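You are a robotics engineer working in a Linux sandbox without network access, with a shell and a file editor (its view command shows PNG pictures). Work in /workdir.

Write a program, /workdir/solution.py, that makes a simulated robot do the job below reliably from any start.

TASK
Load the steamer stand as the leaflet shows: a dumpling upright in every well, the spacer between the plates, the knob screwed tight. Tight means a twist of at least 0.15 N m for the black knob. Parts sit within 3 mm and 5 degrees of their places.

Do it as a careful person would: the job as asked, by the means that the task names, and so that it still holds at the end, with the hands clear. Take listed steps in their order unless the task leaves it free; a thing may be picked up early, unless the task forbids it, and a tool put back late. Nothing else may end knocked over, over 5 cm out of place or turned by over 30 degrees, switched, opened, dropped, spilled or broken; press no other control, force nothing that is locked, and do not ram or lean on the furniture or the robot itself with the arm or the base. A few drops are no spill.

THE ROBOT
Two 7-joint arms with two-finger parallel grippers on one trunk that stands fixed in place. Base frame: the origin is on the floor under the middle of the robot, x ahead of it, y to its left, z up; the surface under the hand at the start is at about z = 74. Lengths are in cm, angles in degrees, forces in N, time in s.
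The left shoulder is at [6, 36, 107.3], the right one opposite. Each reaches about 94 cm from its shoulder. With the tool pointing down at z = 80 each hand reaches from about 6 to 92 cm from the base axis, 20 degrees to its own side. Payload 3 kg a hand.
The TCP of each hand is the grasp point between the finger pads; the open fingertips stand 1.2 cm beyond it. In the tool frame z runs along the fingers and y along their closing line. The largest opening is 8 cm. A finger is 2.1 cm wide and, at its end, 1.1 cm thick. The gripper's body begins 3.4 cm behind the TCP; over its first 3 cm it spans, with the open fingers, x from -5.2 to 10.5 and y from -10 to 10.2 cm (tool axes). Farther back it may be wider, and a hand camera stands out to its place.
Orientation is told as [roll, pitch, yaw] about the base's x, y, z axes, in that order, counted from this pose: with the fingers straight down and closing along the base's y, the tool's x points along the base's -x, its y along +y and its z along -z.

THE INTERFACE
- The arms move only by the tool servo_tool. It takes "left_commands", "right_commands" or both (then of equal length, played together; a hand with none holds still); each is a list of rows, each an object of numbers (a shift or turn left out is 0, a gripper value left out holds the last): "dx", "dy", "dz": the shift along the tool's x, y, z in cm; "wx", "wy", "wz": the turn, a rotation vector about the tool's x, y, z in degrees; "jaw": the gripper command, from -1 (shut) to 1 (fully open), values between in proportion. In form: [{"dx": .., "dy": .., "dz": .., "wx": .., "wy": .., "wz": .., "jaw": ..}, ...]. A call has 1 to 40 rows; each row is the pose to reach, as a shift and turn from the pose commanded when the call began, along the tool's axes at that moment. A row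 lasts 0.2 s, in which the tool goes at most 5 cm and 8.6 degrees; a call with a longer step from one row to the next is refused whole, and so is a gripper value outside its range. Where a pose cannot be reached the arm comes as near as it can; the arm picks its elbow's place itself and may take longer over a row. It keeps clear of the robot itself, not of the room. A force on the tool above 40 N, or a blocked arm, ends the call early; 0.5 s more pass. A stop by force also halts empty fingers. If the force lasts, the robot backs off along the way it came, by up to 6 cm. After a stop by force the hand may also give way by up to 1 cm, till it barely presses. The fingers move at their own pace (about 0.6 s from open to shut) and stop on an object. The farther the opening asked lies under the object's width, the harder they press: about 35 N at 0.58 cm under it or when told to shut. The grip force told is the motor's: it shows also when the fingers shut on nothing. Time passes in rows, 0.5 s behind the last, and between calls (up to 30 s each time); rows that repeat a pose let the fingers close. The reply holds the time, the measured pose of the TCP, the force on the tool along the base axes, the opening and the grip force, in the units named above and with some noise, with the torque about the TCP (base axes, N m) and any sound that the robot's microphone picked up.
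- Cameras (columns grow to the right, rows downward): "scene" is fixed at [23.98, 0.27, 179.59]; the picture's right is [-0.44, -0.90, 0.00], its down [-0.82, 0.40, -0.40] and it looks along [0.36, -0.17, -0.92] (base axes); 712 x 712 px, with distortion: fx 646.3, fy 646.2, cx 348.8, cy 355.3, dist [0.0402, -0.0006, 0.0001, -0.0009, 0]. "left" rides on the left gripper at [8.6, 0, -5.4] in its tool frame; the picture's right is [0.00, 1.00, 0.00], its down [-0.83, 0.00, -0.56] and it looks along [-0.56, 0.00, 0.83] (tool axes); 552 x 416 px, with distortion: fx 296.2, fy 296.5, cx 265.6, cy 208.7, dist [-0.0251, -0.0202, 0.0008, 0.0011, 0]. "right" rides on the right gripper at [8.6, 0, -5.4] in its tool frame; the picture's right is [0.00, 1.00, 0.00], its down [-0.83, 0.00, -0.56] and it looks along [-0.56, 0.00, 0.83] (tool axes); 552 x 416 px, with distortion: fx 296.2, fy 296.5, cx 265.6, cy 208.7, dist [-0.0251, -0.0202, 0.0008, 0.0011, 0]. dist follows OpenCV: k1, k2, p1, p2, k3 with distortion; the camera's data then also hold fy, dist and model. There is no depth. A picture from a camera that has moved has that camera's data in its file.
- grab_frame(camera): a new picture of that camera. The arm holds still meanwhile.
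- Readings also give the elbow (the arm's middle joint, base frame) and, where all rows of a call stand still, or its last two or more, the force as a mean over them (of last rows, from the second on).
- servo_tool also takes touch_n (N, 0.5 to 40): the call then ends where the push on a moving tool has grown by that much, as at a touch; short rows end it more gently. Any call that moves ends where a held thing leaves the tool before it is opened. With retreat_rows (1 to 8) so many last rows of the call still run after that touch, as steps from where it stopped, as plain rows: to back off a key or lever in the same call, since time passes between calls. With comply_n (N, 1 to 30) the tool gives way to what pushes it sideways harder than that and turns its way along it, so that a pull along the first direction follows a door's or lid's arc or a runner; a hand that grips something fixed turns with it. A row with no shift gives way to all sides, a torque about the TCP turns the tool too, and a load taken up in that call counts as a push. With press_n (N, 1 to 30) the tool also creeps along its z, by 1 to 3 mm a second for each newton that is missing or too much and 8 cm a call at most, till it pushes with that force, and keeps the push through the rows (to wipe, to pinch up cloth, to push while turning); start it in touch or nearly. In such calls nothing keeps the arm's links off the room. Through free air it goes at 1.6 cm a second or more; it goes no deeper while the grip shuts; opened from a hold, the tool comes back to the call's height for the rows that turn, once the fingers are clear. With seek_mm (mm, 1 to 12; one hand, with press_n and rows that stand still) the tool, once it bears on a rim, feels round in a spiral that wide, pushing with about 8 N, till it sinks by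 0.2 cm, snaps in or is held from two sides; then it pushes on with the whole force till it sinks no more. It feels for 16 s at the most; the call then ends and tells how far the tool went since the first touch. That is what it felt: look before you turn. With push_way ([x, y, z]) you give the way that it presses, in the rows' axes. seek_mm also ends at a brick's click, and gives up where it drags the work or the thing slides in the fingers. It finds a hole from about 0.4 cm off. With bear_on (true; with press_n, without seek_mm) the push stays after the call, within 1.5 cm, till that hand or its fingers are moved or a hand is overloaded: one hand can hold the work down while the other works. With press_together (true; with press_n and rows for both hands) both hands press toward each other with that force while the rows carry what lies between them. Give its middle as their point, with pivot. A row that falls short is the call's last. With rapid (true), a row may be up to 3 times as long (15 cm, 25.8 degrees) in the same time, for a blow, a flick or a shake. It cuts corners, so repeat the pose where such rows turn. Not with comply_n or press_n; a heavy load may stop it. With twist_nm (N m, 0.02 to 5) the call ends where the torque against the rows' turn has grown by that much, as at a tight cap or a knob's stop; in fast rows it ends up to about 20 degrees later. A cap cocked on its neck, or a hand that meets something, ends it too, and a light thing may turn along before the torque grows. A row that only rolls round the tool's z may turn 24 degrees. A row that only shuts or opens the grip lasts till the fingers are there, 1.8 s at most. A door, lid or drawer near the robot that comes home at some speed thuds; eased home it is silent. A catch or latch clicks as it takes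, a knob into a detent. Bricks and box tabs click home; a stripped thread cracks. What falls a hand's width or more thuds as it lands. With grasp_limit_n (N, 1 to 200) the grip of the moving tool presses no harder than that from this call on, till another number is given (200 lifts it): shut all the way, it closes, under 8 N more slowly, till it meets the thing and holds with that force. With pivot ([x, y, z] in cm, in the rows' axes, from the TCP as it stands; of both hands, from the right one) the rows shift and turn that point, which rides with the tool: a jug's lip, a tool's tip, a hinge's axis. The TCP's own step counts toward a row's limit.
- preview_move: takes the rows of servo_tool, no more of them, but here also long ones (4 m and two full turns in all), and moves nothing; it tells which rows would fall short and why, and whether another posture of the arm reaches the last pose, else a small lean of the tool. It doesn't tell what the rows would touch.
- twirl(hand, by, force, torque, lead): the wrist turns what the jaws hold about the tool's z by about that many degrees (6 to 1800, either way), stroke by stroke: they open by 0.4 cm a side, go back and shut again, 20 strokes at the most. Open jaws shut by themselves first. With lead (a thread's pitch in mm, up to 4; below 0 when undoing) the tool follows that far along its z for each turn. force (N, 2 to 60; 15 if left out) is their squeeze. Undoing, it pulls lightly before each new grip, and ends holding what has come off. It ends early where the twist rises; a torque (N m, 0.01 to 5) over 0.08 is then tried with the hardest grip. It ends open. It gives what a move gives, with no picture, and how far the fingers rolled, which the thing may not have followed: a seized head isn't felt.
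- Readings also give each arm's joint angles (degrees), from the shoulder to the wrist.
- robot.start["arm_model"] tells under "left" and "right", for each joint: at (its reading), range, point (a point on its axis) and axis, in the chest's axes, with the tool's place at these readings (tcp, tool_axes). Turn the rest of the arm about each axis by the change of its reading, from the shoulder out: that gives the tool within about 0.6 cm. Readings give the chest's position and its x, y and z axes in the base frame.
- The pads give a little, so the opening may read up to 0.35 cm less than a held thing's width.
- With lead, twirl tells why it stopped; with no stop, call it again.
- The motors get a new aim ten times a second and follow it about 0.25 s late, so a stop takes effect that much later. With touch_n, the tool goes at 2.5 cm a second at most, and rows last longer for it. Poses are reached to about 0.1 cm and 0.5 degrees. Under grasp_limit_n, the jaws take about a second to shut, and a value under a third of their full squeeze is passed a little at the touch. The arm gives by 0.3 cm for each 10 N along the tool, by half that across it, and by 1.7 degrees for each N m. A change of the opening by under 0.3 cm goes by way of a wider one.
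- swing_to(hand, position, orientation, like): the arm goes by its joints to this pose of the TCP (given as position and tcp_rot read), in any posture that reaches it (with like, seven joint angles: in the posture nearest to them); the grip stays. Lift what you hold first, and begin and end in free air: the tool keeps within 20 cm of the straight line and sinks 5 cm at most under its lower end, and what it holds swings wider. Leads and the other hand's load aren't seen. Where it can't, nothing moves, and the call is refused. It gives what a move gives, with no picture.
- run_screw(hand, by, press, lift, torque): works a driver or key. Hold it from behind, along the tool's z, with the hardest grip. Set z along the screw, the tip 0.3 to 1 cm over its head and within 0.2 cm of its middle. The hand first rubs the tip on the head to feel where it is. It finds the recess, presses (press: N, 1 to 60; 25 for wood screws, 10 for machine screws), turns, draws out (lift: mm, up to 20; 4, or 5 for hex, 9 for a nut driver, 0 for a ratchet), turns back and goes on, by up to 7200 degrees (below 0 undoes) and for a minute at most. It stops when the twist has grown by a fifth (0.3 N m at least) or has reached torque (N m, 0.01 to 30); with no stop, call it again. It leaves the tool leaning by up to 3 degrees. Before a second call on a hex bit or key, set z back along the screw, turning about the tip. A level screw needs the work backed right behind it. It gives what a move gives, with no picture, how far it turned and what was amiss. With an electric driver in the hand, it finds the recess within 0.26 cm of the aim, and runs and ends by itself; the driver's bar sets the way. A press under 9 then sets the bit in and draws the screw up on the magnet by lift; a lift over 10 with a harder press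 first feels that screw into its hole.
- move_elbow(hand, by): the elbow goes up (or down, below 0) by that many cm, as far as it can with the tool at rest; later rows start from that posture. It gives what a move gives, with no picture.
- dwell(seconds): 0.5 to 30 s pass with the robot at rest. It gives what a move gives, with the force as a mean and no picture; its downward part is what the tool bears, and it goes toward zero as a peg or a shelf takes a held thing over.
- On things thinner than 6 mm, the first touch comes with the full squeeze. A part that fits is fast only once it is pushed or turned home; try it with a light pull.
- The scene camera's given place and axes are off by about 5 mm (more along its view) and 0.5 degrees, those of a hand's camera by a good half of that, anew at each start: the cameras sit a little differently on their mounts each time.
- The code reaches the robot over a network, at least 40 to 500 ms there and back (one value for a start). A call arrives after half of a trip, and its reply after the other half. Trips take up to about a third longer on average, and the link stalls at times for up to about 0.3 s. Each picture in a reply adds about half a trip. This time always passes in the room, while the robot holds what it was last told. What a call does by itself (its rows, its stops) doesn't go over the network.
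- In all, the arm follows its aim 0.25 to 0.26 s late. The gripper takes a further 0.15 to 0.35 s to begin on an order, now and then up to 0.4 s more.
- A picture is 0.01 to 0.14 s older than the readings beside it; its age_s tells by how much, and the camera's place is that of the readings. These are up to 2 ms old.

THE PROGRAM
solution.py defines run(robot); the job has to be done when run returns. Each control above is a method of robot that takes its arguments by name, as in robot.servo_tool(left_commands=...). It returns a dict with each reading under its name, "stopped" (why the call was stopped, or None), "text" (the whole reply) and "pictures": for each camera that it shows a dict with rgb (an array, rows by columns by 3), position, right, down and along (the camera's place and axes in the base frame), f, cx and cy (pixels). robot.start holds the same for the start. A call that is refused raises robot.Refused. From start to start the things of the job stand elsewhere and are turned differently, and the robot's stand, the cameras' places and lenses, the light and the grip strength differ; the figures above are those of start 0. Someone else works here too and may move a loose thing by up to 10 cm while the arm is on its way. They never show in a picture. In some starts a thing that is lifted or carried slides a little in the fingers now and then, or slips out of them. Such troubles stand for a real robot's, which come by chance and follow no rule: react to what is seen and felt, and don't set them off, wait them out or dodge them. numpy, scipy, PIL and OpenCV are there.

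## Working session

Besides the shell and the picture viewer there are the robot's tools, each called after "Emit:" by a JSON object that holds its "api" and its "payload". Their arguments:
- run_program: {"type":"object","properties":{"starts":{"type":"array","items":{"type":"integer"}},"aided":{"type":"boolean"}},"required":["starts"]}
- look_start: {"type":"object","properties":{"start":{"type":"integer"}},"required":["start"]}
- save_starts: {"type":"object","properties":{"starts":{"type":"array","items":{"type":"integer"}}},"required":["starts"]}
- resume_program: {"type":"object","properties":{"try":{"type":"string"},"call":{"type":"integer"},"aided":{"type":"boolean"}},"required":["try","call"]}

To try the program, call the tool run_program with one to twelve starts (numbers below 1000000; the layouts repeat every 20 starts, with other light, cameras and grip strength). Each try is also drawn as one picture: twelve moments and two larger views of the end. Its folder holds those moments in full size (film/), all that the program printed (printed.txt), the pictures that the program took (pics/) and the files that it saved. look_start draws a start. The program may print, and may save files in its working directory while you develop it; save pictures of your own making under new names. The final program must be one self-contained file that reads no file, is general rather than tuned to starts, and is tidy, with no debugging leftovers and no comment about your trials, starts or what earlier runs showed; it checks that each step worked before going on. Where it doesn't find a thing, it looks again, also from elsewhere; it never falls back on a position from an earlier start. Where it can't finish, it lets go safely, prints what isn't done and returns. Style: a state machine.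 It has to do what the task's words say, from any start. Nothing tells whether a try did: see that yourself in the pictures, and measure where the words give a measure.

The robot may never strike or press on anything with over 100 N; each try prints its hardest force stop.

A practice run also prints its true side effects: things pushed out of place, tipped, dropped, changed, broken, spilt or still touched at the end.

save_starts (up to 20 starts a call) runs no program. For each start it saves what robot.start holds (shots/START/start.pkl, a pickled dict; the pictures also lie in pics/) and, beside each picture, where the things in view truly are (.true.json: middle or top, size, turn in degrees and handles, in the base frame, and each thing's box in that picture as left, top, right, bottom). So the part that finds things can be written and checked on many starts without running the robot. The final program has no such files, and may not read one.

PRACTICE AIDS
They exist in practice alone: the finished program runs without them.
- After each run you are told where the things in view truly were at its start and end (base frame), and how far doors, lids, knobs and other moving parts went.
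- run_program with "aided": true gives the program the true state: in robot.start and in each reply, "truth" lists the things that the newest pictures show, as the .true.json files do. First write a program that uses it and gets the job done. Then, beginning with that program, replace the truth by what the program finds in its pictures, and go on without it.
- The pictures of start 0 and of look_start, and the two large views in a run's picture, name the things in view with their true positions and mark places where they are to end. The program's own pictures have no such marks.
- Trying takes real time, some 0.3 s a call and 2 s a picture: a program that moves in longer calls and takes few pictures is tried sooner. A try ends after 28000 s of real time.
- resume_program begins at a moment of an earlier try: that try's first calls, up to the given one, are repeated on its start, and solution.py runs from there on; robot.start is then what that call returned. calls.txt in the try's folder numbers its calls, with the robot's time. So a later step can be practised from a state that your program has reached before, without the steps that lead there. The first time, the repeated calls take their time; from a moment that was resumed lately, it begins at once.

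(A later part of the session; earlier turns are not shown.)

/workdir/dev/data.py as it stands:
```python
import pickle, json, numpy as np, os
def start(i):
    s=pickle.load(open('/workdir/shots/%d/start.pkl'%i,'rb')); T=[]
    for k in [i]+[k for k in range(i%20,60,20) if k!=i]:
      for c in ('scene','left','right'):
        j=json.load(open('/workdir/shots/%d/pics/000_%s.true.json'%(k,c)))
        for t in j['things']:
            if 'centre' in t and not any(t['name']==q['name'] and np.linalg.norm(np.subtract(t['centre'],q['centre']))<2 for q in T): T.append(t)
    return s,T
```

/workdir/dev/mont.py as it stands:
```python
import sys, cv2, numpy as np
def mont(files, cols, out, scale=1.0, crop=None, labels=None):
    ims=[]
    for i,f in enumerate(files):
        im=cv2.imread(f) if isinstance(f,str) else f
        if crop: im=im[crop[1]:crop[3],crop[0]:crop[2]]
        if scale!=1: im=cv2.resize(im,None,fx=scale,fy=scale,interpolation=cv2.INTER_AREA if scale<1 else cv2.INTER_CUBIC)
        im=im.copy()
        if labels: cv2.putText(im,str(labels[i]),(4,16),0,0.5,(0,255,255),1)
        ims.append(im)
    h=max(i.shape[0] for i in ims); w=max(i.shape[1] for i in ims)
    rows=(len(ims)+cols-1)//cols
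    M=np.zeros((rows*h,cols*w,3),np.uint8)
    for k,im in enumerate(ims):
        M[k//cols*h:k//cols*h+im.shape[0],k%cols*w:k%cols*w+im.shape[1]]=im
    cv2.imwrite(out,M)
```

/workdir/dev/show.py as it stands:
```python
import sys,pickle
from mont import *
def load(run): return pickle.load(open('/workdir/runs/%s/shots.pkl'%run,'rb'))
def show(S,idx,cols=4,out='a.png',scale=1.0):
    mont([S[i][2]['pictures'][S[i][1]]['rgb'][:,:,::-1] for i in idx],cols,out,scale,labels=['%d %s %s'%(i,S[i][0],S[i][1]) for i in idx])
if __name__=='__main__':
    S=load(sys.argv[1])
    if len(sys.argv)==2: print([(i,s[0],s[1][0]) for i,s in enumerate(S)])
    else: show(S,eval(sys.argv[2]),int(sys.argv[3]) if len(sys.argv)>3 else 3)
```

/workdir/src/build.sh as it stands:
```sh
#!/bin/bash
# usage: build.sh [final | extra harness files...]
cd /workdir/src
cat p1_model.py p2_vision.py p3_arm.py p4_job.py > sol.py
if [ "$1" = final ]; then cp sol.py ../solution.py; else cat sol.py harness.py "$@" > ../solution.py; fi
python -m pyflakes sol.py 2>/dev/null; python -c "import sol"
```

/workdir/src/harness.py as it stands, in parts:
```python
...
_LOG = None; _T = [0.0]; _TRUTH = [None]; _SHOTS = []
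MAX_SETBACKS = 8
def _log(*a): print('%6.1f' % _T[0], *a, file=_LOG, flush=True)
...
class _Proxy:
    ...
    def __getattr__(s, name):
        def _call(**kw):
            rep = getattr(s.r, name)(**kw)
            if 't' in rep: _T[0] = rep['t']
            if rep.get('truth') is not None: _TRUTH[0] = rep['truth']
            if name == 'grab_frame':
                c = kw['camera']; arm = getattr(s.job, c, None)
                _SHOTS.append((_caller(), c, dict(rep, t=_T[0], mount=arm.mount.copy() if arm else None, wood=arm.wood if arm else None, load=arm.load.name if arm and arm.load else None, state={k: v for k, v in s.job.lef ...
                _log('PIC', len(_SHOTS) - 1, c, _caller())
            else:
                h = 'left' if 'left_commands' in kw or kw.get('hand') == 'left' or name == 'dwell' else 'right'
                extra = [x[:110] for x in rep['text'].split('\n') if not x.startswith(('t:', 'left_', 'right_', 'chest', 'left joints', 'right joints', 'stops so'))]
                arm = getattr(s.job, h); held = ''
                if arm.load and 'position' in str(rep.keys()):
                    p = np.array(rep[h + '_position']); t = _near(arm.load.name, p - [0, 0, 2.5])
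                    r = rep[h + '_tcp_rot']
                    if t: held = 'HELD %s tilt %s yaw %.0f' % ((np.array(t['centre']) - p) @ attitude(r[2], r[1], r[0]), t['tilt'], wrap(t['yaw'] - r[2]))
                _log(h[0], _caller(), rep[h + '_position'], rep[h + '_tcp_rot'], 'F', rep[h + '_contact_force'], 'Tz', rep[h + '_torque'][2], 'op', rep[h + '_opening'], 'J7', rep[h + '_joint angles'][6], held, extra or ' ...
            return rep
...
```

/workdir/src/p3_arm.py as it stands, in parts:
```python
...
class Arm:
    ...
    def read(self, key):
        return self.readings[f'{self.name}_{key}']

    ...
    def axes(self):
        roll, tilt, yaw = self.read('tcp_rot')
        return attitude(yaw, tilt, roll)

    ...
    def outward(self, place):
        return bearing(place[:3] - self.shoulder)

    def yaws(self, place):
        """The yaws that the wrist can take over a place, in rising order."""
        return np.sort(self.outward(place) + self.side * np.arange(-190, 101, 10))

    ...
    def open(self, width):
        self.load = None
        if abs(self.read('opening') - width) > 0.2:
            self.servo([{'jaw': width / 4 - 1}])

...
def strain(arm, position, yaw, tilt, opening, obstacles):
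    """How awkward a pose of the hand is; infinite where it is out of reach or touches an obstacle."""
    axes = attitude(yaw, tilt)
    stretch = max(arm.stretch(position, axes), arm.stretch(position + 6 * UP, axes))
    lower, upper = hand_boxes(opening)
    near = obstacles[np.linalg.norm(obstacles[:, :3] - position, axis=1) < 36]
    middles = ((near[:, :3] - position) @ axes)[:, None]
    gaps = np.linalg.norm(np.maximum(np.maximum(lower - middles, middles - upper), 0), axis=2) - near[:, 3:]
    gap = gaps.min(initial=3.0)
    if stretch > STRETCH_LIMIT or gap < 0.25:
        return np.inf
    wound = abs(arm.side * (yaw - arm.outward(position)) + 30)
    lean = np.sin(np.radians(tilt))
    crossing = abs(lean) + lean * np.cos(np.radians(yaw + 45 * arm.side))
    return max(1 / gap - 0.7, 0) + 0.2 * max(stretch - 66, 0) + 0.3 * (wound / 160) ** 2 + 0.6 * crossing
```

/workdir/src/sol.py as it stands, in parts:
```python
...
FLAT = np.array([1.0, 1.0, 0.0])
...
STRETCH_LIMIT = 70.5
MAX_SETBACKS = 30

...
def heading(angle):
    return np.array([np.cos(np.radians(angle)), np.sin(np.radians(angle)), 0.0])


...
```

```bash
cd /workdir/runs; head -90 017_start3/log.txt | cut -c1-260
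```

```text
   3.2 l begin/park/go [37.97, 43.03, 102.52] [0.0, 0.0, 0.0] F [-0.2, -0.2, 0.0] Tz -0.03 op 8.0 J7 -16.5  
   5.3 r begin/park/go [37.98, -43.01, 102.43] [0.0, 0.0, 0.0] F [-0.4, 0.2, 0.5] Tz -0.03 op 7.98 J7 -8.1  
   8.0 l begin/look_over_table/go [55.06, 25.88, 112.45] [0.1, 9.9, 0.2] F [-0.1, 0.2, 0.6] Tz 0.03 op 8.0 J7 9.2  
   8.0 PIC 0 left begin/look_over_table/look
  11.6 r begin/look_over_table/go [55.01, -26.07, 112.6] [0.1, 9.9, -0.1] F [-0.6, -0.6, 0.0] Tz 0.01 op 7.98 J7 10.0  
  11.6 PIC 1 right begin/look_over_table/look
  16.1 l begin/look_over_table/go [67.01, 25.91, 112.52] [-0.1, 10.1, -0.1] F [0.1, 0.2, 0.2] Tz 0.02 op 8.0 J7 13.0  
  16.1 PIC 2 left begin/look_over_table/look
  18.8 r begin/look_over_table/go [66.95, -26.02, 112.49] [0.0, 9.9, -0.1] F [-0.6, 0.4, 0.3] Tz -0.04 op 7.98 J7 9.6  
  18.8 PIC 3 right begin/look_over_table/look
  26.2 l begin/look_over_table/park/go [37.96, 43.05, 102.51] [0.0, 0.2, -0.3] F [-0.5, 0.9, 0.9] Tz 0.0 op 8.0 J7 -18.0  
  29.3 r begin/look_over_table/park/go [38.13, -43.0, 102.66] [0.0, 0.1, 0.4] F [-0.5, -0.2, -0.7] Tz 0.0 op 7.98 J7 -8.9  
  33.5 r calibrate/travel/go [56.24, -3.64, 92.92] [-0.2, 0.2, 32.7] F [0.3, 1.3, 0.1] Tz -0.02 op 7.98 J7 4.8  
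  34.7 r calibrate/slide [56.25, -3.66, 92.93] [-0.2, 0.1, 32.7] F [0.3, -0.3, 0.1] Tz 0.03 op 7.98 J7 4.8  
  34.7 PIC 4 right calibrate/look
  39.1 r calibrate/travel/go [59.36, 5.01, 92.91] [-0.1, 0.1, -47.1] F [-0.7, -0.3, 0.2] Tz 0.03 op 7.98 J7 85.8  
  40.4 r calibrate/slide [59.37, 4.99, 92.93] [-0.1, 0.1, -47.1] F [-0.3, 0.5, 0.5] Tz -0.02 op 7.98 J7 85.8  
  40.4 PIC 5 right calibrate/look
  43.4 r calibrate/travel/go [53.71, -12.72, 92.96] [0.2, 22.1, -46.9] F [-0.1, -0.4, 0.3] Tz -0.03 op 7.98 J7 52.0  
  44.7 r calibrate/slide [53.72, -12.7, 92.96] [0.2, 22.1, -46.9] F [0.4, -0.7, 1.0] Tz 0.03 op 7.98 J7 52.0  
  44.7 PIC 6 right calibrate/look
  49.4 r calibrate/travel/go [46.26, -10.06, 92.99] [0.0, -10.0, 32.8] F [0.7, 0.4, 0.7] Tz -0.03 op 7.98 J7 -0.6  
  50.6 r calibrate/slide [46.27, -10.06, 92.99] [0.0, -10.0, 32.8] F [0.1, 0.4, 0.4] Tz 0.03 op 7.98 J7 -0.6  
  50.6 PIC 7 right calibrate/look
  55.4 r calibrate/travel/go [46.96, -1.94, 93.04] [0.0, 22.2, 113.0] F [-0.1, -0.3, -0.7] Tz 0.01 op 7.98 J7 -48.2  
  56.5 r calibrate/slide [46.95, -1.93, 93.04] [0.1, 22.2, 113.0] F [-0.2, -0.1, -0.8] Tz 0.0 op 7.98 J7 -48.2  
  56.5 PIC 8 right calibrate/look
  59.6 r calibrate/travel/go [65.19, -4.14, 92.96] [-0.2, 0.0, 112.9] F [-0.3, -0.2, -0.1] Tz 0.0 op 7.98 J7 -77.8  
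  60.9 r calibrate/slide [65.18, -4.14, 92.97] [-0.2, 0.0, 112.9] F [-0.1, 0.7, -0.6] Tz -0.02 op 7.98 J7 -77.7  
  60.9 PIC 9 right calibrate/look
  60.9    CAL [55.98 -2.99 75.04  0.    0.    0.  ] [ 0.01 -0.18  0.24 -0.06  0.01 -0.07] 0.9746835443037974 [56.0, -3.0, 81.4]
  66.6 r calibrate/use/park/go [38.03, -43.02, 102.51] [0.3, 0.3, -0.1] F [0.0, 0.0, 0.6] Tz -0.01 op 7.98 J7 -13.1  
  70.6 l calibrate/travel/go [56.18, -2.91, 92.98] [0.4, 0.1, -37.8] F [0.0, -0.3, 0.5] Tz 0.0 op 8.0 J7 13.1  
  71.7 l calibrate/slide [56.16, -2.91, 92.98] [0.4, 0.0, -37.8] F [0.2, -0.4, 0.2] Tz -0.02 op 8.0 J7 13.1  
  71.7 PIC 10 left calibrate/look
  76.1 l calibrate/travel/go [64.94, -3.15, 92.92] [-0.3, -0.3, -118.1] F [-0.1, 0.5, 0.7] Tz 0.0 op 8.0 J7 -67.0  
  77.3 l calibrate/slide [64.94, -3.15, 92.92] [-0.3, -0.3, -118.0] F [-0.7, 0.5, 0.6] Tz 0.01 op 8.0 J7 -67.0  
  77.3 PIC 11 left calibrate/look
  80.3 l calibrate/travel/go [46.59, -3.67, 92.88] [0.3, 21.9, -117.7] F [-0.4, 0.2, -0.6] Tz -0.02 op 8.0 J7 -41.7  
  81.4 l calibrate/slide [46.61, -3.67, 92.88] [0.2, 21.9, -117.7] F [0.8, 0.1, 0.5] Tz 0.02 op 8.0 J7 -41.7  
  81.4 PIC 12 left calibrate/look
  86.2 l calibrate/travel/go [46.5, 4.43, 93.1] [0.1, -10.0, -38.1] F [0.5, -0.2, 0.5] Tz -0.02 op 8.0 J7 4.7  
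  87.3 l calibrate/slide [46.5, 4.42, 93.1] [0.1, -10.0, -38.1] F [-0.2, -0.2, -0.1] Tz 0.01 op 8.0 J7 4.7  
  87.3 PIC 13 left calibrate/look
  92.1 l calibrate/travel/go [54.33, 6.26, 93.0] [-0.1, 21.7, 42.1] F [0.4, 0.7, 0.1] Tz -0.02 op 8.0 J7 62.3  
  93.3 l calibrate/slide [54.32, 6.26, 93.0] [-0.1, 21.7, 42.1] F [0.2, -0.5, 0.5] Tz 0.01 op 8.0 J7 62.3  
  93.3 PIC 14 left calibrate/look
  96.4 l calibrate/travel/go [58.28, -11.62, 93.03] [0.1, 0.4, 41.7] F [-0.3, -0.2, 0.0] Tz 0.01 op 8.0 J7 92.8  
  97.7 l calibrate/slide [58.29, -11.6, 93.04] [0.0, 0.4, 41.7] F [-0.3, 0.0, 0.2] Tz -0.01 op 8.0 J7 92.8  
  97.7 PIC 15 left calibrate/look
  97.7    CAL [56.01 -3.02 75.07  0.    0.    0.  ] [ 0.26 -0.1   0.23  0.17 -0.17 -0.08] 0.9647058823529412 [56.0, -3.0, 81.4]
 102.4 l lower_plate/view_stack/travel/go [56.8, -3.56, 92.57] [0.3, 9.9, -37.9] F [-0.1, -0.4, -0.5] Tz 0.01 op 8.0 J7 14.0  
 102.4 PIC 16 left lower_plate/view_stack/look
 102.4    MEAS sight_stack stand [56.   -3.02 75.06  0.    0.    0.  ] score 0.98 from guess 0.01 ERR [-0.   -0.02  0.06] yaw 0.0 tilt 0
 105.0 l lower_plate/mount_plate/fetch/take/open [56.8, -3.56, 92.57] [0.3, 9.9, -37.9] F [0.0, 0.0, 0.5] Tz 0.0 op 4.01 J7 14.0  
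 108.7 l lower_plate/mount_plate/fetch/take/travel/go [55.07, 11.72, 92.58] [0.0, 13.0, -126.2] F [0.2, -1.8, -0.1] Tz 0.0 op 4.01 J7 -69.5  
 112.0 l lower_plate/mount_plate/fetch/take/travel/go [53.71, 23.85, 92.47] [0.4, 14.7, 165.7] F [0.6, 0.1, 0.0] Tz 0.01 op 4.01 J7 -159.2  
 112.0 PIC 17 left lower_plate/mount_plate/fetch/take/sight/look
 112.0    MEAS sight plate [53.04 24.01 75.06  0.09  0.    0.  ] score 1.00 from guess 0.04 ERR [0.04 0.01 0.06] yaw 0.1 tilt 0
 117.6 l lower_plate/mount_plate/fetch/take/grasp/travel/go [53.0, 24.03, 92.57] [0.0, 52.4, 165.7] F [0.1, 0.7, 0.5] Tz -0.01 op 4.01 J7 -82.3  
 119.8 l lower_plate/mount_plate/fetch/take/grasp/go [52.98, 24.15, 90.1] [-0.6, 52.3, 165.3] F [1.0, -0.5, -1.0] Tz 0.02 op 4.01 J7 -76.4  ['the left forearm leant on something, up to 30 N', 'stopped in row 3 (left hand): the arm was blocked (forearm on somet
 119.8 SETBACK the left hand did not get through: stopped in row 3 (left hand): the arm was blocked (forearm on something outside); the commanded pose is now the measured one lower_plate/mount_plate/fetch/take/grasp/go
 121.3 l clear_hands/open [52.98, 24.14, 90.1] [-0.6, 52.3, 165.3] F [0.6, 0.0, -0.1] Tz -0.01 op 4.99 J7 -76.4  
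 122.9 l clear_hands/park/rise/go [53.04, 24.07, 92.53] [-0.6, 52.3, 164.8] F [-0.9, -0.1, -0.7] Tz 0.01 op 4.99 J7 -78.0  
 127.2 l clear_hands/park/go [44.72, 34.6, 98.24] [-0.1, 22.9, -87.6] F [0.5, 0.4, -0.4] Tz 0.0 op 4.99 J7 -34.9  
 131.1 l clear_hands/park/go [37.97, 42.99, 103.15] [0.3, 0.1, 0.0] F [-0.5, 0.3, -0.2] Tz -0.01 op 4.99 J7 25.5  
 132.7 l look_over_table/open [37.97, 42.99, 103.15] [0.3, 0.1, 0.0] F [0.4, -0.6, -0.1] Tz 0.01 op 7.98 J7 25.5  
 135.6 l look_over_table/go [53.01, 26.01, 113.09] [-0.2, 10.0, -0.2] F [-0.4, -1.8, 0.2] Tz 0.01 op 7.98 J7 26.1  
 135.6 PIC 18 left look_over_table/look
 139.0 r look_over_table/go [53.07, -26.08, 113.13] [-0.1, 9.8, -0.2] F [0.2, -0.1, 0.2] Tz 0.0 op 7.98 J7 9.2  
 139.0 PIC 19 right look_over_table/look
 144.2 l look_over_table/park/go [37.98, 42.95, 103.11] [0.0, -0.2, 0.2] F [-0.3, -0.1, 0.1] Tz 0.04 op 7.98 J7 25.7  
 147.0 r look_over_table/park/go [37.91, -42.89, 103.0] [0.3, 0.1, -0.1] F [1.0, -0.2, -0.5] Tz -0.03 op 7.98 J7 -12.6  
 150.9 l lower_plate/view_stack/travel/go [56.74, -3.35, 92.34] [-0.1, 10.4, -37.8] F [0.1, -0.3, 1.1] Tz -0.03 op 7.98 J7 21.8  
 150.9 PIC 20 left lower_plate/view_stack/look
 150.9    MEAS sight_stack stand [56.01 -3.02 75.06  0.    0.    0.  ] score 0.97 from guess 0.27 ERR [ 0.01 -0.02  0.06] yaw 0.0 tilt 0
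 153.2 l lower_plate/view_stack/travel/go [56.8, -3.6, 92.58] [0.1, 9.8, -37.8] F [0.8, 0.0, -0.3] Tz -0.02 op 7.98 J7 22.1  
 153.2 PIC 21 left lower_plate/view_stack/look
 153.2    MEAS sight_stack stand [56.02 -3.   75.06  0.    0.    0.  ] score 0.98 from guess 0.02 ERR [ 0.02 -0.    0.06] yaw 0.0 tilt 0
 155.5 l lower_plate/mount_plate/fetch/take/open [56.8, -3.6, 92.58] [0.1, 9.8, -37.8] F [0.4, -0.5, 0.0] Tz -0.02 op 4.0 J7 22.1  
 159.0 l lower_plate/mount_plate/fetch/take/travel/go [54.62, 12.04, 92.58] [0.1, 12.8, -126.4] F [-0.4, -1.4, 0.8] Tz 0.01 op 4.0 J7 -58.0  
 162.5 l lower_plate/mount_plate/fetch/take/travel/go [52.95, 23.93, 92.55] [0.2, 15.2, 166.1] F [0.2, -0.4, 0.3] Tz 0.01 op 4.0 J7 -129.4  
 162.5 PIC 22 left lower_plate/mount_plate/fetch/take/sight/look
 162.5    MEAS sight plate [53.01 24.03 75.06  0.03  0.    0.  ] score 1.00 from guess 0.03 ERR [0.01 0.03 0.06] yaw 0.0 tilt 0
 167.5 l lower_plate/mount_plate/fetch/take/grasp/travel/go [53.13, 24.08, 92.6] [-0.7, 51.2, 165.1] F [-0.6, 0.1, -0.4] Tz -0.01 op 4.0 J7 -84.0  ['the left forearm leant on something, up to 25 N', 'stopped in row 8 (left hand): the arm was blocked (forearm o
 167.5 SETBACK the left hand did not get through: stopped in row 8 (left hand): the arm was blocked (forearm on something outside); the commanded pose is now the measured one lower_plate/mount_plate/fetch/take/grasp/travel/go
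 171.7 l clear_hands/park/go [44.76, 34.53, 98.38] [0.0, 22.9, -87.4] F [-1.3, 0.5, 0.7] Tz -0.03 op 4.0 J7 -33.4  
 175.7 l clear_hands/park/go [37.95, 42.97, 102.99] [0.1, 0.0, 0.2] F [1.3, 0.2, 0.0] Tz 0.0 op 4.0 J7 27.7  
 177.3 l look_over_table/open [37.96, 42.97, 102.99] [0.1, 0.0, 0.2] F [-0.9, -0.5, -0.3] Tz 0.02 op 8.01 J7 27.7  
 180.1 l look_over_table/go [53.08, 26.07, 113.11] [-0.3, 9.9, 0.0] F [-0.2, -0.6, 0.2] Tz 0.0 op 8.01 J7 29.7  
```

View /workdir/runs/017_start3/film.png

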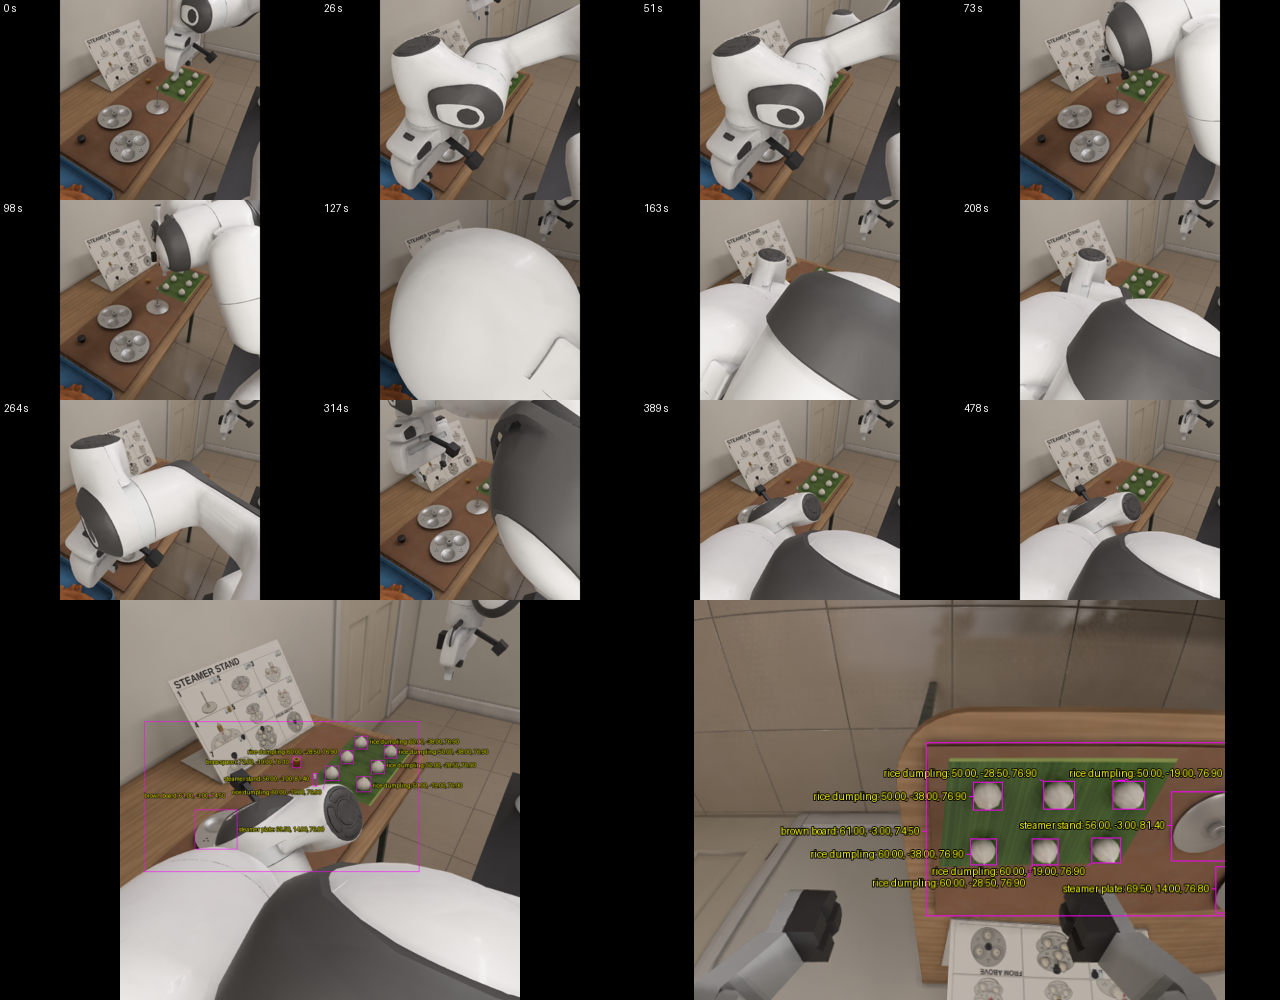

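```bash
cd /workdir/dev; python - <<'E'
from show import *
import numpy as np
for run in ('008_start3',):
    S=load(run)
    for i,(nm,c,r) in enumerate(S[:40]):
        st=r.get('state') or r
        k=c if c!='scene' else 'left'
        if k+'_joint angles' in st: print(i,nm,c,st[k+'_position'],st[k+'_tcp_rot'],st[k+'_joint angles'],st[k+'_elbow'])
    print(S[0][2].keys())
S=load('017_start3')
for i,(nm,c,r) in enumerate(S[:24]):
    st=r['state']; k=c
    print(i,nm,c,st[k+'_position'],st[k+'_tcp_rot'],st[k+'_joint angles'],st[k+'_elbow'])
from data import start
st,T=start(3); print(st['arm_model']['left'])
E
ls /workdir/runs/008_start3; head -c 1500 /workdir/runs/008_start3/calls.txt
```

```text
0  scene [54.91, 30.01, 99.98] [0.0, 0.1, 0.0] [-15.1, -4.4, 21.9, 134.7, 2.1, 49.5, 5.4] [11.83, 34.59, 139.37]
1 d above right [50.02, -19.07, 82.02] [-0.2, 15.1, 0.1] [16.7, 19.8, 3.0, 132.2, 5.6, 42.6, 15.0] [23.64, -30.24, 134.18]
2 d pre right [55.92, -23.12, 77.51] [-0.2, 15.1, 0.1] [13.0, 31.1, 0.8, 121.6, 4.3, 42.2, 10.0] [29.04, -30.59, 130.0]
3 d grip right [55.92, -23.12, 77.53] [-0.3, 15.1, 0.1] [13.0, 31.1, 0.8, 121.6, 4.3, 42.1, 10.0] [28.61, -30.69, 130.15]
4 d over right [60.62, -2.95, 91.97] [-0.2, 14.9, -29.8] [24.3, 29.6, 4.4, 98.8, 11.9, 60.4, 51.4] [26.8, -25.91, 130.64]
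5 d low right [60.73, -3.0, 80.74] [-0.2, 14.9, -29.8] [24.4, 40.6, 4.6, 98.8, 12.5, 49.6, 49.0] [30.16, -24.09, 125.71]
6 d done right [60.63, -3.02, 92.09] [-0.2, 14.9, -29.8] [24.1, 29.4, 4.5, 98.8, 11.8, 60.4, 51.4] [26.37, -26.28, 130.98]
7 d above right [49.95, -28.34, 82.09] [-0.4, 14.9, 0.1] [10.0, 16.8, -0.6, 137.0, 3.3, 41.0, 6.5] [23.01, -33.22, 135.28]
8 d pre right [49.98, -28.48, 77.62] [-0.4, 14.9, 0.1] [9.7, 23.6, -0.4, 135.9, 3.6, 35.3, 6.0] [25.91, -32.56, 132.66]
9 d grip right [49.98, -28.48, 77.63] [-0.4, 14.9, 0.1] [9.7, 23.6, -0.4, 135.9, 3.7, 35.3, 6.0] [25.91, -32.56, 132.66]
10 d over right [53.68, 1.01, 92.0] [-0.4, 15.3, 90.0] [26.1, 25.7, 16.3, 105.7, -21.3, 61.4, -36.3] [23.55, -24.59, 132.37]
11 d low right [53.79, 1.01, 80.86] [-0.4, 15.2, 89.8] [27.8, 37.2, 13.5, 105.4, -26.2, 51.0, -31.6] [27.62, -22.53, 127.44]
12 d done right [53.8, 1.02, 92.06] [-0.1, 15.3, 89.9] [25.9, 26.0, 16.5, 105.2, -21.2, 61.9, -36.4] [23.92, -24.82, 132.12]
13 d above right [49.97, -37.97, 82.14] [-0.4, 15.1, 0.1] [1.8, 16.2, -4.0, 138.0, 0.2, 40.9, -2.4] [22.59, -35.91, 135.55]
14 d pre right [50.02, -37.95, 77.73] [-0.4, 15.0, 0.0] [1.6, 23.0, -3.5, 136.8, 0.8, 35.2, -2.7] [25.69, -36.24, 133.21]
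15 d grip right [49.98, -37.98, 77.73] [-0.4, 15.0, 0.0] [1.6, 23.0, -3.6, 136.9, 0.8, 35.2, -2.7] [25.69, -36.24, 133.21]
16 d over right [53.73, -6.97, 92.04] [0.2, 15.0, -150.1] [5.9, 11.2, 24.2, 135.5, -13.7, 19.7, -168.4] [19.31, -31.04, 136.83]
17 d low right [53.72, -7.12, 81.06] [0.2, 15.0, -149.7] [16.6, 26.7, 10.2, 132.8, -30.4, 6.8, -155.3] [25.91, -28.32, 132.03]
18 d done right [53.76, -6.99, 92.04] [0.2, 15.0, -149.8] [5.4, 11.3, 24.8, 135.5, -13.6, 19.7, -168.8] [19.08, -31.13, 136.73]
19 s above right [72.12, -18.99, 81.16] [-0.2, 0.0, 0.2] [23.4, 43.6, -10.1, 94.7, 10.0, 42.7, 8.4] [31.79, -26.51, 124.71]
20 s grip right [72.0, -18.95, 77.23] [-0.2, 0.0, 0.2] [22.8, 47.9, -9.3, 93.6, 10.6, 39.4, 8.2] [33.05, -26.11, 122.72]
21 s over right [56.03, -2.92, 90.5] [-0.2, 0.0, 0.2] [40.2, 21.2, -6.9, 116.1, 3.4, 42.9, 31.1] [21.12, -24.47, 133.83]
22 s in right [56.03, -2.95, 88.46] [-0.2, 0.0, 0.2] [39.9, 23.4, -6.6, 116.4, 3.8, 40.6, 30.8] [21.85, -23.68, 133.23]
23 s done right [55.96, -2.87, 93.04] [-0.2, -0.1, 0.2] [41.7, 18.8, -8.5, 115.6, 3.5, 45.9, 31.0] [20.44, -25.04, 134.54]
24 p2 above left [69.37, 14.07, 81.95] [0.0, 0.1, 0.0] [2.6, 42.2, 18.5, 97.9, -18.1, 43.0, 30.0] [32.65, 32.13, 125.59]
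25 p2 grip left [69.5, 14.01, 77.81] [0.0, 0.1, 0.0] [2.7, 47.3, 18.1, 96.0, -20.8, 40.1, 31.4] [34.29, 32.08, 123.07]
26 p2 over left [56.03, -2.97, 91.14] [0.2, 0.1, 60.1] [23.6, 26.4, 15.4, 107.7, -9.1, 47.3, 103.8] [24.33, 25.69, 132.07]
27 p2 over right [49.96, -27.89, 95.09] [-0.1, -14.8, 60.0] [28.3, -9.7, -19.9, 151.9, 17.2, 28.9, -66.0] [9.16, -37.34, 139.82]
28 p2 in left [56.06, -3.02, 89.16] [0.2, 0.1, 60.1] [22.4, 28.6, 16.7, 107.8, -11.0, 45.3, 105.0] [25.57, 25.4, 131.08]
29 p2 down left [56.03, -3.08, 85.82] [0.2, 0.1, 60.1] [23.4, 32.1, 15.5, 107.9, -12.1, 41.8, 105.8] [26.8, 24.74, 129.92]
30  scene [54.86, 30.08, 100.0] [-0.1, 0.0, 0.1] [-1.2, -4.3, 8.0, 134.8, 0.9, 49.5, 6.4] [11.57, 34.96, 139.09]
31 d above right [59.96, -19.0, 82.11] [-0.3, 0.0, -0.1] [28.3, 26.8, -10.3, 123.5, 8.6, 30.4, 11.8] [25.6, -27.31, 131.81]
32 d pre right [60.38, -18.87, 78.12] [14.0, 0.2, 0.0] [9.0, 32.3, 7.5, 122.6, 24.5, 23.7, -7.1] [29.16, -31.38, 129.72]
33 d grip right [60.34, -18.92, 78.08] [14.1, 0.1, 0.3] [8.7, 32.4, 7.8, 122.8, 24.6, 23.5, -7.7] [29.39, -31.15, 129.33]
34 d over right [59.05, -1.18, 96.33] [4.7, -8.9, 60.3] [19.7, 19.4, 12.8, 111.3, 5.9, 44.4, -33.1] [22.08, -28.45, 134.29]
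35 d low right [58.59, 0.83, 87.15] [4.7, -8.9, 60.2] [22.0, 29.4, 12.4, 111.4, 4.0, 34.1, -31.2] [26.27, -25.84, 130.87]
36 d done right [58.56, -0.71, 95.91] [4.7, -9.0, 60.2] [19.5, 19.5, 13.6, 112.0, 5.6, 43.4, -32.3] [22.04, -27.64, 134.31]
37 d above right [61.15, -28.4, 80.8] [10.0, -0.2, 0.8] [5.3, 27.1, 1.7, 125.3, 19.9, 27.8, -11.7] [27.76, -33.94, 131.7]
38 d pre right [59.97, -28.62, 77.29] [9.0, -0.3, 0.9] [5.2, 30.8, 2.3, 126.5, 20.4, 22.8, -12.6] [29.08, -33.61, 130.03]
39 d grip right [59.92, -28.59, 77.31] [9.0, -0.4, 0.9] [5.2, 30.7, 2.4, 126.7, 20.5, 22.5, -12.7] [28.98, -33.71, 130.22]
dict_keys(['stopped', 'text', 'taken', 'truth', 'pictures', 'state'])
0 begin/look_over_table/look left [55.06, 25.88, 112.45] [0.1, 9.9, 0.2] [-14.2, -4.6, 24.3, 113.7, 3.6, 80.2, 9.2] [11.6, 33.88, 139.44]
1 begin/look_over_table/look right [55.01, -26.07, 112.6] [0.1, 9.9, -0.1] [4.8, -4.4, 5.7, 113.7, 2.3, 80.3, 10.0] [11.62, -34.6, 139.33]
2 begin/look_over_table/look left [67.01, 25.91, 112.52] [-0.1, 10.1, -0.1] [-10.9, 19.1, 23.9, 85.0, -5.4, 87.4, 13.0] [23.9, 36.21, 134.45]
3 begin/look_over_table/look right [66.95, -26.02, 112.49] [0.0, 9.9, -0.1] [4.5, 17.4, 5.1, 85.6, 0.1, 86.7, 9.6] [23.24, -34.01, 134.96]
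4 calibrate/look right [56.25, -3.66, 92.93] [-0.2, 0.1, 32.7] [18.3, 19.1, 15.1, 115.9, -7.1, 45.9, 4.8] [22.33, -28.15, 134.68]
5 calibrate/look right [59.37, 4.99, 92.93] [-0.1, 0.1, -47.1] [34.7, 30.2, 3.2, 97.3, -1.9, 52.6, 85.8] [24.48, -22.5, 130.44]
6 calibrate/look right [53.72, -12.7, 92.96] [0.2, 22.1, -46.9] [14.1, 12.8, 6.6, 123.8, 23.6, 54.4, 52.0] [20.52, -31.7, 136.02]
7 calibrate/look right [46.27, -10.06, 92.99] [0.0, -10.0, 32.8] [20.7, -1.6, 12.2, 147.6, 0.8, 24.0, -0.6] [11.82, -31.75, 139.25]
8 calibrate/look right [46.95, -1.93, 93.04] [0.1, 22.2, 113.0] [28.5, 13.7, 17.3, 122.7, -29.5, 57.1, -48.2] [18.22, -26.69, 135.99]
9 calibrate/look right [65.18, -4.14, 92.97] [-0.2, 0.0, 112.9] [13.0, 31.1, 17.7, 97.6, -11.4, 52.7, -77.7] [28.21, -28.52, 130.22]
10 calibrate/look left [56.16, -2.91, 92.98] [0.4, 0.0, -37.8] [7.1, 28.4, 33.9, 106.7, -20.4, 51.1, 13.1] [26.18, 28.97, 132.02]
11 calibrate/look left [64.94, -3.15, 92.92] [-0.3, -0.3, -118.0] [0.7, 45.6, 43.5, 85.3, -33.1, 62.9, -67.0] [32.81, 29.78, 125.21]
12 calibrate/look left [46.61, -3.67, 92.88] [0.2, 21.9, -117.7] [8.5, 24.8, 44.6, 114.3, -41.8, 64.7, -41.7] [23.63, 27.41, 133.2]
13 calibrate/look left [46.5, 4.42, 93.1] [0.1, -10.0, -38.1] [-5.0, 4.5, 42.3, 141.1, -6.7, 25.8, 4.7] [15.07, 31.12, 138.26]
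14 calibrate/look left [54.32, 6.26, 93.0] [-0.1, 21.7, 42.1] [-5.8, 21.1, 34.1, 116.8, 10.8, 53.7, 62.3] [24.07, 33.03, 134.27]
15 calibrate/look left [58.29, -11.6, 93.04] [0.0, 0.4, 41.7] [24.2, 38.5, 22.8, 86.7, -16.0, 58.2, 92.8] [28.1, 22.95, 127.23]
16 lower_plate/view_stack/look left [56.8, -3.56, 92.57] [0.3, 9.9, -37.9] [7.2, 37.0, 37.5, 94.0, -23.2, 67.5, 14.0] [29.35, 27.99, 128.43]
17 lower_plate/mount_plate/fetch/take/sight/look left [53.71, 23.85, 92.47] [0.4, 14.7, 165.7] [-73.7, 11.2, 83.9, 146.9, -29.2, 19.3, -159.2] [15.79, 40.48, 138.05]
18 look_over_table/look left [53.01, 26.01, 113.09] [-0.2, 10.0, -0.2] [-94.8, 22.0, 114.5, 116.3, -16.0, 83.0, 26.1] [12.91, 45.07, 138.01]
19 look_over_table/look right [53.07, -26.08, 113.13] [-0.1, 9.8, -0.2] [-5.4, -8.1, 15.7, 116.8, 3.8, 80.7, 9.2] [9.67, -33.88, 139.49]
20 lower_plate/view_stack/look left [56.74, -3.35, 92.34] [-0.1, 10.4, -37.8] [-5.7, 46.5, 55.7, 92.9, -37.5, 73.2, 21.8] [32.64, 31.84, 125.7]
21 lower_plate/view_stack/look left [56.8, -3.6, 92.58] [0.1, 9.8, -37.8] [-5.5, 46.2, 55.7, 92.9, -37.7, 72.8, 22.1] [32.55, 31.79, 125.66]
22 lower_plate/mount_plate/fetch/take/sight/look left [52.95, 23.93, 92.55] [0.2, 15.2, 166.1] [-79.0, 49.5, 89.9, 143.0, -76.4, 48.0, -129.4] [18.46, 57.87, 127.8]
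23 look_over_table/look left [53.08, 26.07, 113.11] [-0.3, 9.9, 0.0] [-90.0, 26.4, 111.7, 116.0, -20.0, 84.3, 29.7] [13.47, 47.36, 137.23]
{'at': [-7.04, -18.67, 46.52, 133.46, 15.47, 60.54, 30.18], 'range': [[-164.0, 164.0], [-99.0, 99.0], [-164.0, 164.0], [6.0, 174.0], [-164.0, 164.0], [-33.0, 179.0], [-209.0, 119.0]], 'point': [[6.0, 36.0, 0.0], [6.0, 36.0, 0.0], [-4.04, 34.76, 29.94], [2.03, 29.48, 31.75], [33.21, 8.8, 19.79], [33.21, 8.8, 19.79], [40.82, 4.37, 9.09]], 'axis': [[0.0, 0.0, -1.0], [-0.1226, 0.9925, 0.0], [0.3176, 0.0392, -0.9474], [0.598, 0.7671, 0.2322], [-0.7527, 0.4378, 0.4918], [0.5028, 0.8644, 0.0], [0.0, 0.0, 1.0]], 'slides': [False, False, False, False, False, False, False], 'tcp': [40.82, 4.37, -0.91], 'tool_axes': [[-1.0, 0.0001, 0.0], [0.0001, 1.0, 0.0], [0.0, 0.0, -1.0]]}
calls.txt
film
film.png
pics
printed.txt
shots.pkl
solution.py
1 2.8 s servo_tool
2 6.4 s servo_tool
3 8.1 s servo_tool
4 8.6 s preview_move
5 10.1 s servo_tool
6 11.8 s servo_tool
7 13.6 s servo_tool
8 16.1 s servo_tool
9 19.2 s servo_tool
10 20.4 s servo_tool
11 21.6 s servo_tool
12 22.8 s servo_tool
13 23.9 s servo_tool
14 26.9 s servo_tool
15 31.9 s servo_tool
16 33.5 s servo_tool
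17 35.5 s servo_tool
18 37.2 s servo_tool
19 40.8 s servo_tool
20 41.2 s grab_frame
21 44.4 s servo_tool
22 46.3 s servo_tool
23 46.8 s grab_frame
24 48.5 s servo_tool
25 50.3 s servo_tool
26 50.7 s grab_frame
27 54.1 s servo_tool
28 54.5 s grab_frame
29 57.1 s servo_tool
30 59.7 s servo_tool
31 60.3 s grab_frame
32 66.1 s servo_tool
33 66.5 s grab_frame
34 68.9 s servo_tool
35 70.5 s servo_tool
36 72.8 s servo_tool
37 73.3 s grab_frame
38 76.2 s servo_tool
39 78.0 s servo_tool
40 78.4 s grab_frame
41 80.1 s servo_tool
42 81.8 s servo_tool
43 82.3 s grab_frame
44 85.7 s servo_tool
45 86.2 s grab_frame
46 88.8 s servo_tool
47 92.4 s servo_tool
48 92.8 s grab_frame
49 98.7 s servo_tool
50 99.8 s servo_tool
51 100.5 s grab_frame
52 103.1 s servo_tool
53 104.7 s servo_tool
54 107.0 s servo_tool
55 107.4 s grab_frame
56 111.2 s servo_tool
57 113.0 s servo_tool
58 113.4 s grab_frame
59 115.0 s servo_tool
60 116.8 s servo_tool
61 117.9 s servo_tool
62 118.3 s grab_frame
63 122.2 s servo_tool
64 122.7 s grab_frame
65 125.3 s servo_tool
66 130.7 s servo_tool
67 133.0 s servo_tool
68 133.5 s grab_frame
69 139.2 s servo_tool
70 139.7 s grab_frame
71 142.5 s servo_tool
```

```bash
cd /workdir/src; python - <<'E'
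s=open('p3_arm.py').read()
a=s.index("    if stretch > STRETCH_LIMIT or gap < 0.25:")
s=s[:a]+'''    lean = -axes[:, 2] * FLAT
    inward, across = max(-lean @ heading(arm.outward(position)), 0), max(-arm.side * lean[1], 0)
    if stretch > STRETCH_LIMIT or gap < 0.25 or inward > 0.38:
        return np.inf
    wound = abs(arm.side * (yaw - arm.outward(position)) + 20)
    return max(1 / gap - 0.7, 0) + 0.2 * max(stretch - 66, 0) + 0.3 * (wound / 140) ** 2 + 0.6 * (inward + across)
'''
s=s.replace("np.arange(-190, 101, 10)","np.arange(-170, 101, 10)")
open('p3_arm.py','w').write(s)
s=open('harness.py').read()
s=s.replace("""'J7', rep[h + '_joint angles'][6], held""","""'J', np.int32(rep[h + '_joint angles']), 'E%.0f' % rep[h + '_elbow'][2], held""")
s=s.replace("MAX_SETBACKS = 8","MAX_SETBACKS = 3")
open('harness.py','w').write(s)
E
./build.sh; cd ../dev; python t8.py
```

```text
0 True 0.8 1179 2.2 2.5 p52/9>38(0.0,0.2) d15/2>113(0.0,0.4) d15/4>189(0.0,0.8) d15/-7>-4(0.0,0.3) s0/50>49(0.0,0.0) p0/-63>-61(0.0,0.0) d0/20>-6(0.0,0.1) d0/42>65(0.0,0.0) d0/38>49(0.0,0.0) k0/62>-91(0.1,0.0)
1 True 0.9 1107 2.3 2.2 p52/2>37(0.0,0.1) d15/6>117(0.0,0.4) d15/20>194(0.1,0.8) d15/3>1(0.0,0.4) s0/-2>54(0.1,0.0) p0/-54>-52(0.0,0.0) d0/6>-1(0.0,0.1) d0/55>70(0.0,0.0) d0/52>54(0.0,0.0) k0/61>-22(0.1,0.0)
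2 True 0.9 981 1.7 1.8 p52/17>53(0.3,0.2) d15/54>118(0.1,0.9) d15/6>195(0.0,0.8) d22/-4>-57(0.0,0.7) s-20/51>125(0.2,0.1) p0/-39>-46(0.0,0.0) d0/8>-1(0.0,0.1) d0/57>72(0.0,0.0) d-8/38>35(0.1,0.3) k0/-29>-26(0.0,0.0)
4 True 0.7 828 2.3 2.4 p52/-76>72(0.5,0.3) d15/97>132(0.2,1.5) d15/0>189(0.0,0.8) d22/-60>-63(0.1,1.1) s-20/14>99(1.1,0.1) p-20/-22>-117(0.3,0.1) d0/39>-7(0.0,0.1) d0/52>66(0.0,0.0) d-8/32>29(0.1,0.8) NO-knob
5 True 0.4 1620 2.0 4.4 p52/-42>53(0.3,0.2) d15/62>117(0.1,1.0) d15/36>174(0.1,1.2) d15/-3>-48(0.0,0.9) s-20/21>124(0.4,0.1) p-8/-49>-86(0.1,0.1) d0/27>127(0.0,0.1) d0/57>71(0.0,0.0) d-8/38>34(0.1,0.4) k0/64>-26(0.4,0.0)
6 True 0.8 1413 1.8 2.4 p52/8>32(0.0,0.1) d15/5>121(0.0,0.4) d15/0>198(0.0,0.8) d15/0>-44(0.0,0.4) s-14/21>128(0.2,0.1) p0/-49>-47(0.0,0.0) d0/37>2(0.0,0.1) d0/59>75(0.0,0.0) d0/50>58(0.0,0.0) k0/-48>-77(0.0,0.0)
7 True 0.4 1620 2.1 2.9 p52/7>41(0.0,0.1) d15/54>119(0.1,0.4) d15/-1>195(0.0,0.8) d15/6>-47(0.0,0.4) s-8/50>95(0.1,0.1) p0/-49>-48(0.0,0.0) d0/29>0(0.0,0.1) d0/60>72(0.0,0.0) d0/48>55(0.0,0.0) k0/64>-28(0.1,0.0)
8 True 0.6 1665 1.7 4.2 p52/18>65(0.4,0.3) d15/64>110(0.2,0.4) d15/26>187(0.1,0.8) d22/-42>-66(0.1,0.3) s0/42>47(0.2,0.0) p-8/-37>-94(0.1,0.1) d0/35>-9(0.0,0.1) d0/48>63(0.0,0.0) d0/28>47(0.0,0.0) k0/-44>-34(0.2,0.0)
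9 True 0.4 1863 1.6 2.2 p52/13>26(0.0,0.1) d15/8>124(0.0,0.8) d15/3>201(0.0,0.8) d22/0>-51(0.0,0.5) s-14/54>131(0.1,0.1) p0/-45>-43(0.0,0.0) d0/15>4(0.0,0.1) d0/62>78(0.0,0.0) d-8/-87>41(0.3,0.2) k0/-25>-23(0.0,0.0)
11 True 0.6 1278 1.4 2.5 p52/1>25(0.0,0.1) d15/1>120(0.0,0.4) d15/15>197(0.1,0.8) d15/2>3(0.0,0.4) s0/8>57(0.0,0.0) p0/-55>-54(0.0,0.0) d0/5>0(0.0,0.1) d0/53>73(0.0,0.0) d0/51>57(0.0,0.0) k0/92>-84(0.2,0.0)
13 True 0.8 1863 1.9 3.3 p52/5>31(0.0,0.1) d15/17>116(0.1,0.4) d15/1>192(0.0,0.8) d15/0>0(0.0,0.3) s0/53>52(0.0,0.0) p0/-59>-58(0.0,0.0) d0/30>-3(0.0,0.1) d0/50>68(0.0,0.0) d0/49>52(0.0,0.0) k0/-58>-88(0.0,0.0)
14 True 0.7 2115 2.1 2.7 p52/11>23(0.0,0.1) d15/63>127(0.1,0.4) d15/6>203(0.1,0.8) d15/36>-39(0.1,0.4) s0/45>63(0.0,0.0) p0/-46>-46(0.0,0.0) d0/41>7(0.0,0.1) d0/69>80(0.0,0.0) d0/55>63(0.0,0.0) k0/69>-76(0.1,0.0)
```

Emit:
{"api": "run_program", "payload": {"starts": [3,0], "aided": true}}

```text
start 3: the program ran to its end; ended at 1074 s after 529 calls; force stops 0; side effects: none; picture: runs/018_start3/film.png
truly, at the start (base frame, cm): steamer stand middle [56.0, -3.0, 81.4], turned -90.0 degrees; steamer plate middle [69.5, 14.0, 76.8], turned -90.0 degrees; rice dumpling middle [50.0, -19.0, 76.9], turned -90.0 degrees; rice dumpling middle [50.0, -28.5, 76.9], turned -53.0 degrees; rice dumpling middle [50.0, -38.0, 76.9], turned -16.0 degrees; steamer plate middle [53.0, 24.0, 76.8], turned -90.0 degrees; rice dumpling middle [60.0, -19.0, 76.9], turned -90.0 degrees; rice dumpling middle [60.0, -28.5, 76.9], turned -53.0 degrees; rice dumpling middle [60.0, -38.0, 76.9], turned -16.0 degrees; brass spacer middle [72.0, -19.0, 76.1], turned -90.0 degrees; black knob middle [72.0, 32.0, 76.4], turned -90.0 degrees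; brown board middle [61.0, -3.0, 74.5], turned -90.0 degrees
truly, at the end (base frame, cm): steamer stand middle [57.6, -3.0, 81.4], turned 100.0 degrees; steamer plate middle [57.6, -3.1, 84.8], turned 137.0 degrees; rice dumpling middle [62.3, -3.9, 85.3], turned 134.0 degrees; rice dumpling middle [54.9, -7.7, 85.2], turned 60.0 degrees; steamer plate middle [57.5, -3.1, 79.0], turned -47.0 degrees; rice dumpling middle [58.6, -7.6, 79.5], turned 160.0 degrees; rice dumpling middle [53.0, -1.8, 79.5], turned 139.0 degrees; rice dumpling middle [56.1, 1.6, 85.3], turned -154.0 degrees; black knob middle [57.6, -3.0, 88.0], turned 42.0 degrees; orange t-shirt middle [53.9, 56.2, 77.8]; blue plastic basin middle [64.5, 55.7, 76.5], turned -90.0 degrees
The steamer stand is loaded and its knob is tight.

start 0: the program ran to its end; ended at 752 s after 417 calls; force stops 0; side effects: none; picture: runs/018_start0/film.png
truly, at the start (base frame, cm): steamer stand middle [55.5, -8.6, 81.4], turned -89.0 degrees; steamer plate middle [68.8, 8.6, 76.8], turned -89.0 degrees; rice dumpling middle [48.2, -25.3, 76.9], turned -134.0 degrees; rice dumpling middle [49.9, -34.2, 76.9], turned -52.0 degrees; rice dumpling middle [50.3, -45.1, 76.9], turned 175.0 degrees; steamer plate middle [52.2, 18.3, 76.8], turned -89.0 degrees; rice dumpling middle [59.8, -24.6, 76.9], turned -89.0 degrees; rice dumpling middle [61.8, -35.9, 76.9], turned -5.0 degrees; rice dumpling middle [60.0, -43.6, 76.9], turned -15.0 degrees; brass spacer middle [71.8, -24.4, 76.1], turned -89.0 degrees; black knob middle [71.1, 26.6, 76.4], turned -89.0 degrees; brown board middle [60.5, -8.6, 74.5], turned -89.0 degrees
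truly, at the end (base frame, cm): steamer stand middle [55.7, -8.5, 81.4], turned -141.0 degrees; steamer plate middle [55.8, -8.5, 84.8], turned -112.0 degrees; rice dumpling middle [51.4, -6.9, 79.5], turned -12.0 degrees; rice dumpling middle [56.2, -13.1, 79.5], turned -101.0 degrees; rice dumpling middle [60.2, -10.1, 85.3], turned 126.0 degrees; steamer plate middle [55.7, -8.6, 79.0], turned 67.0 degrees; rice dumpling middle [54.8, -3.9, 85.3], turned -81.0 degrees; rice dumpling middle [52.2, -11.6, 85.3], turned -43.0 degrees; black knob middle [55.7, -8.5, 88.0], turned 169.0 degrees; orange t-shirt middle [53.9, 51.2, 77.8]; blue plastic basin middle [64.5, 50.7, 76.5], turned -90.0 degrees
The steamer stand is loaded and its knob is tight.
```

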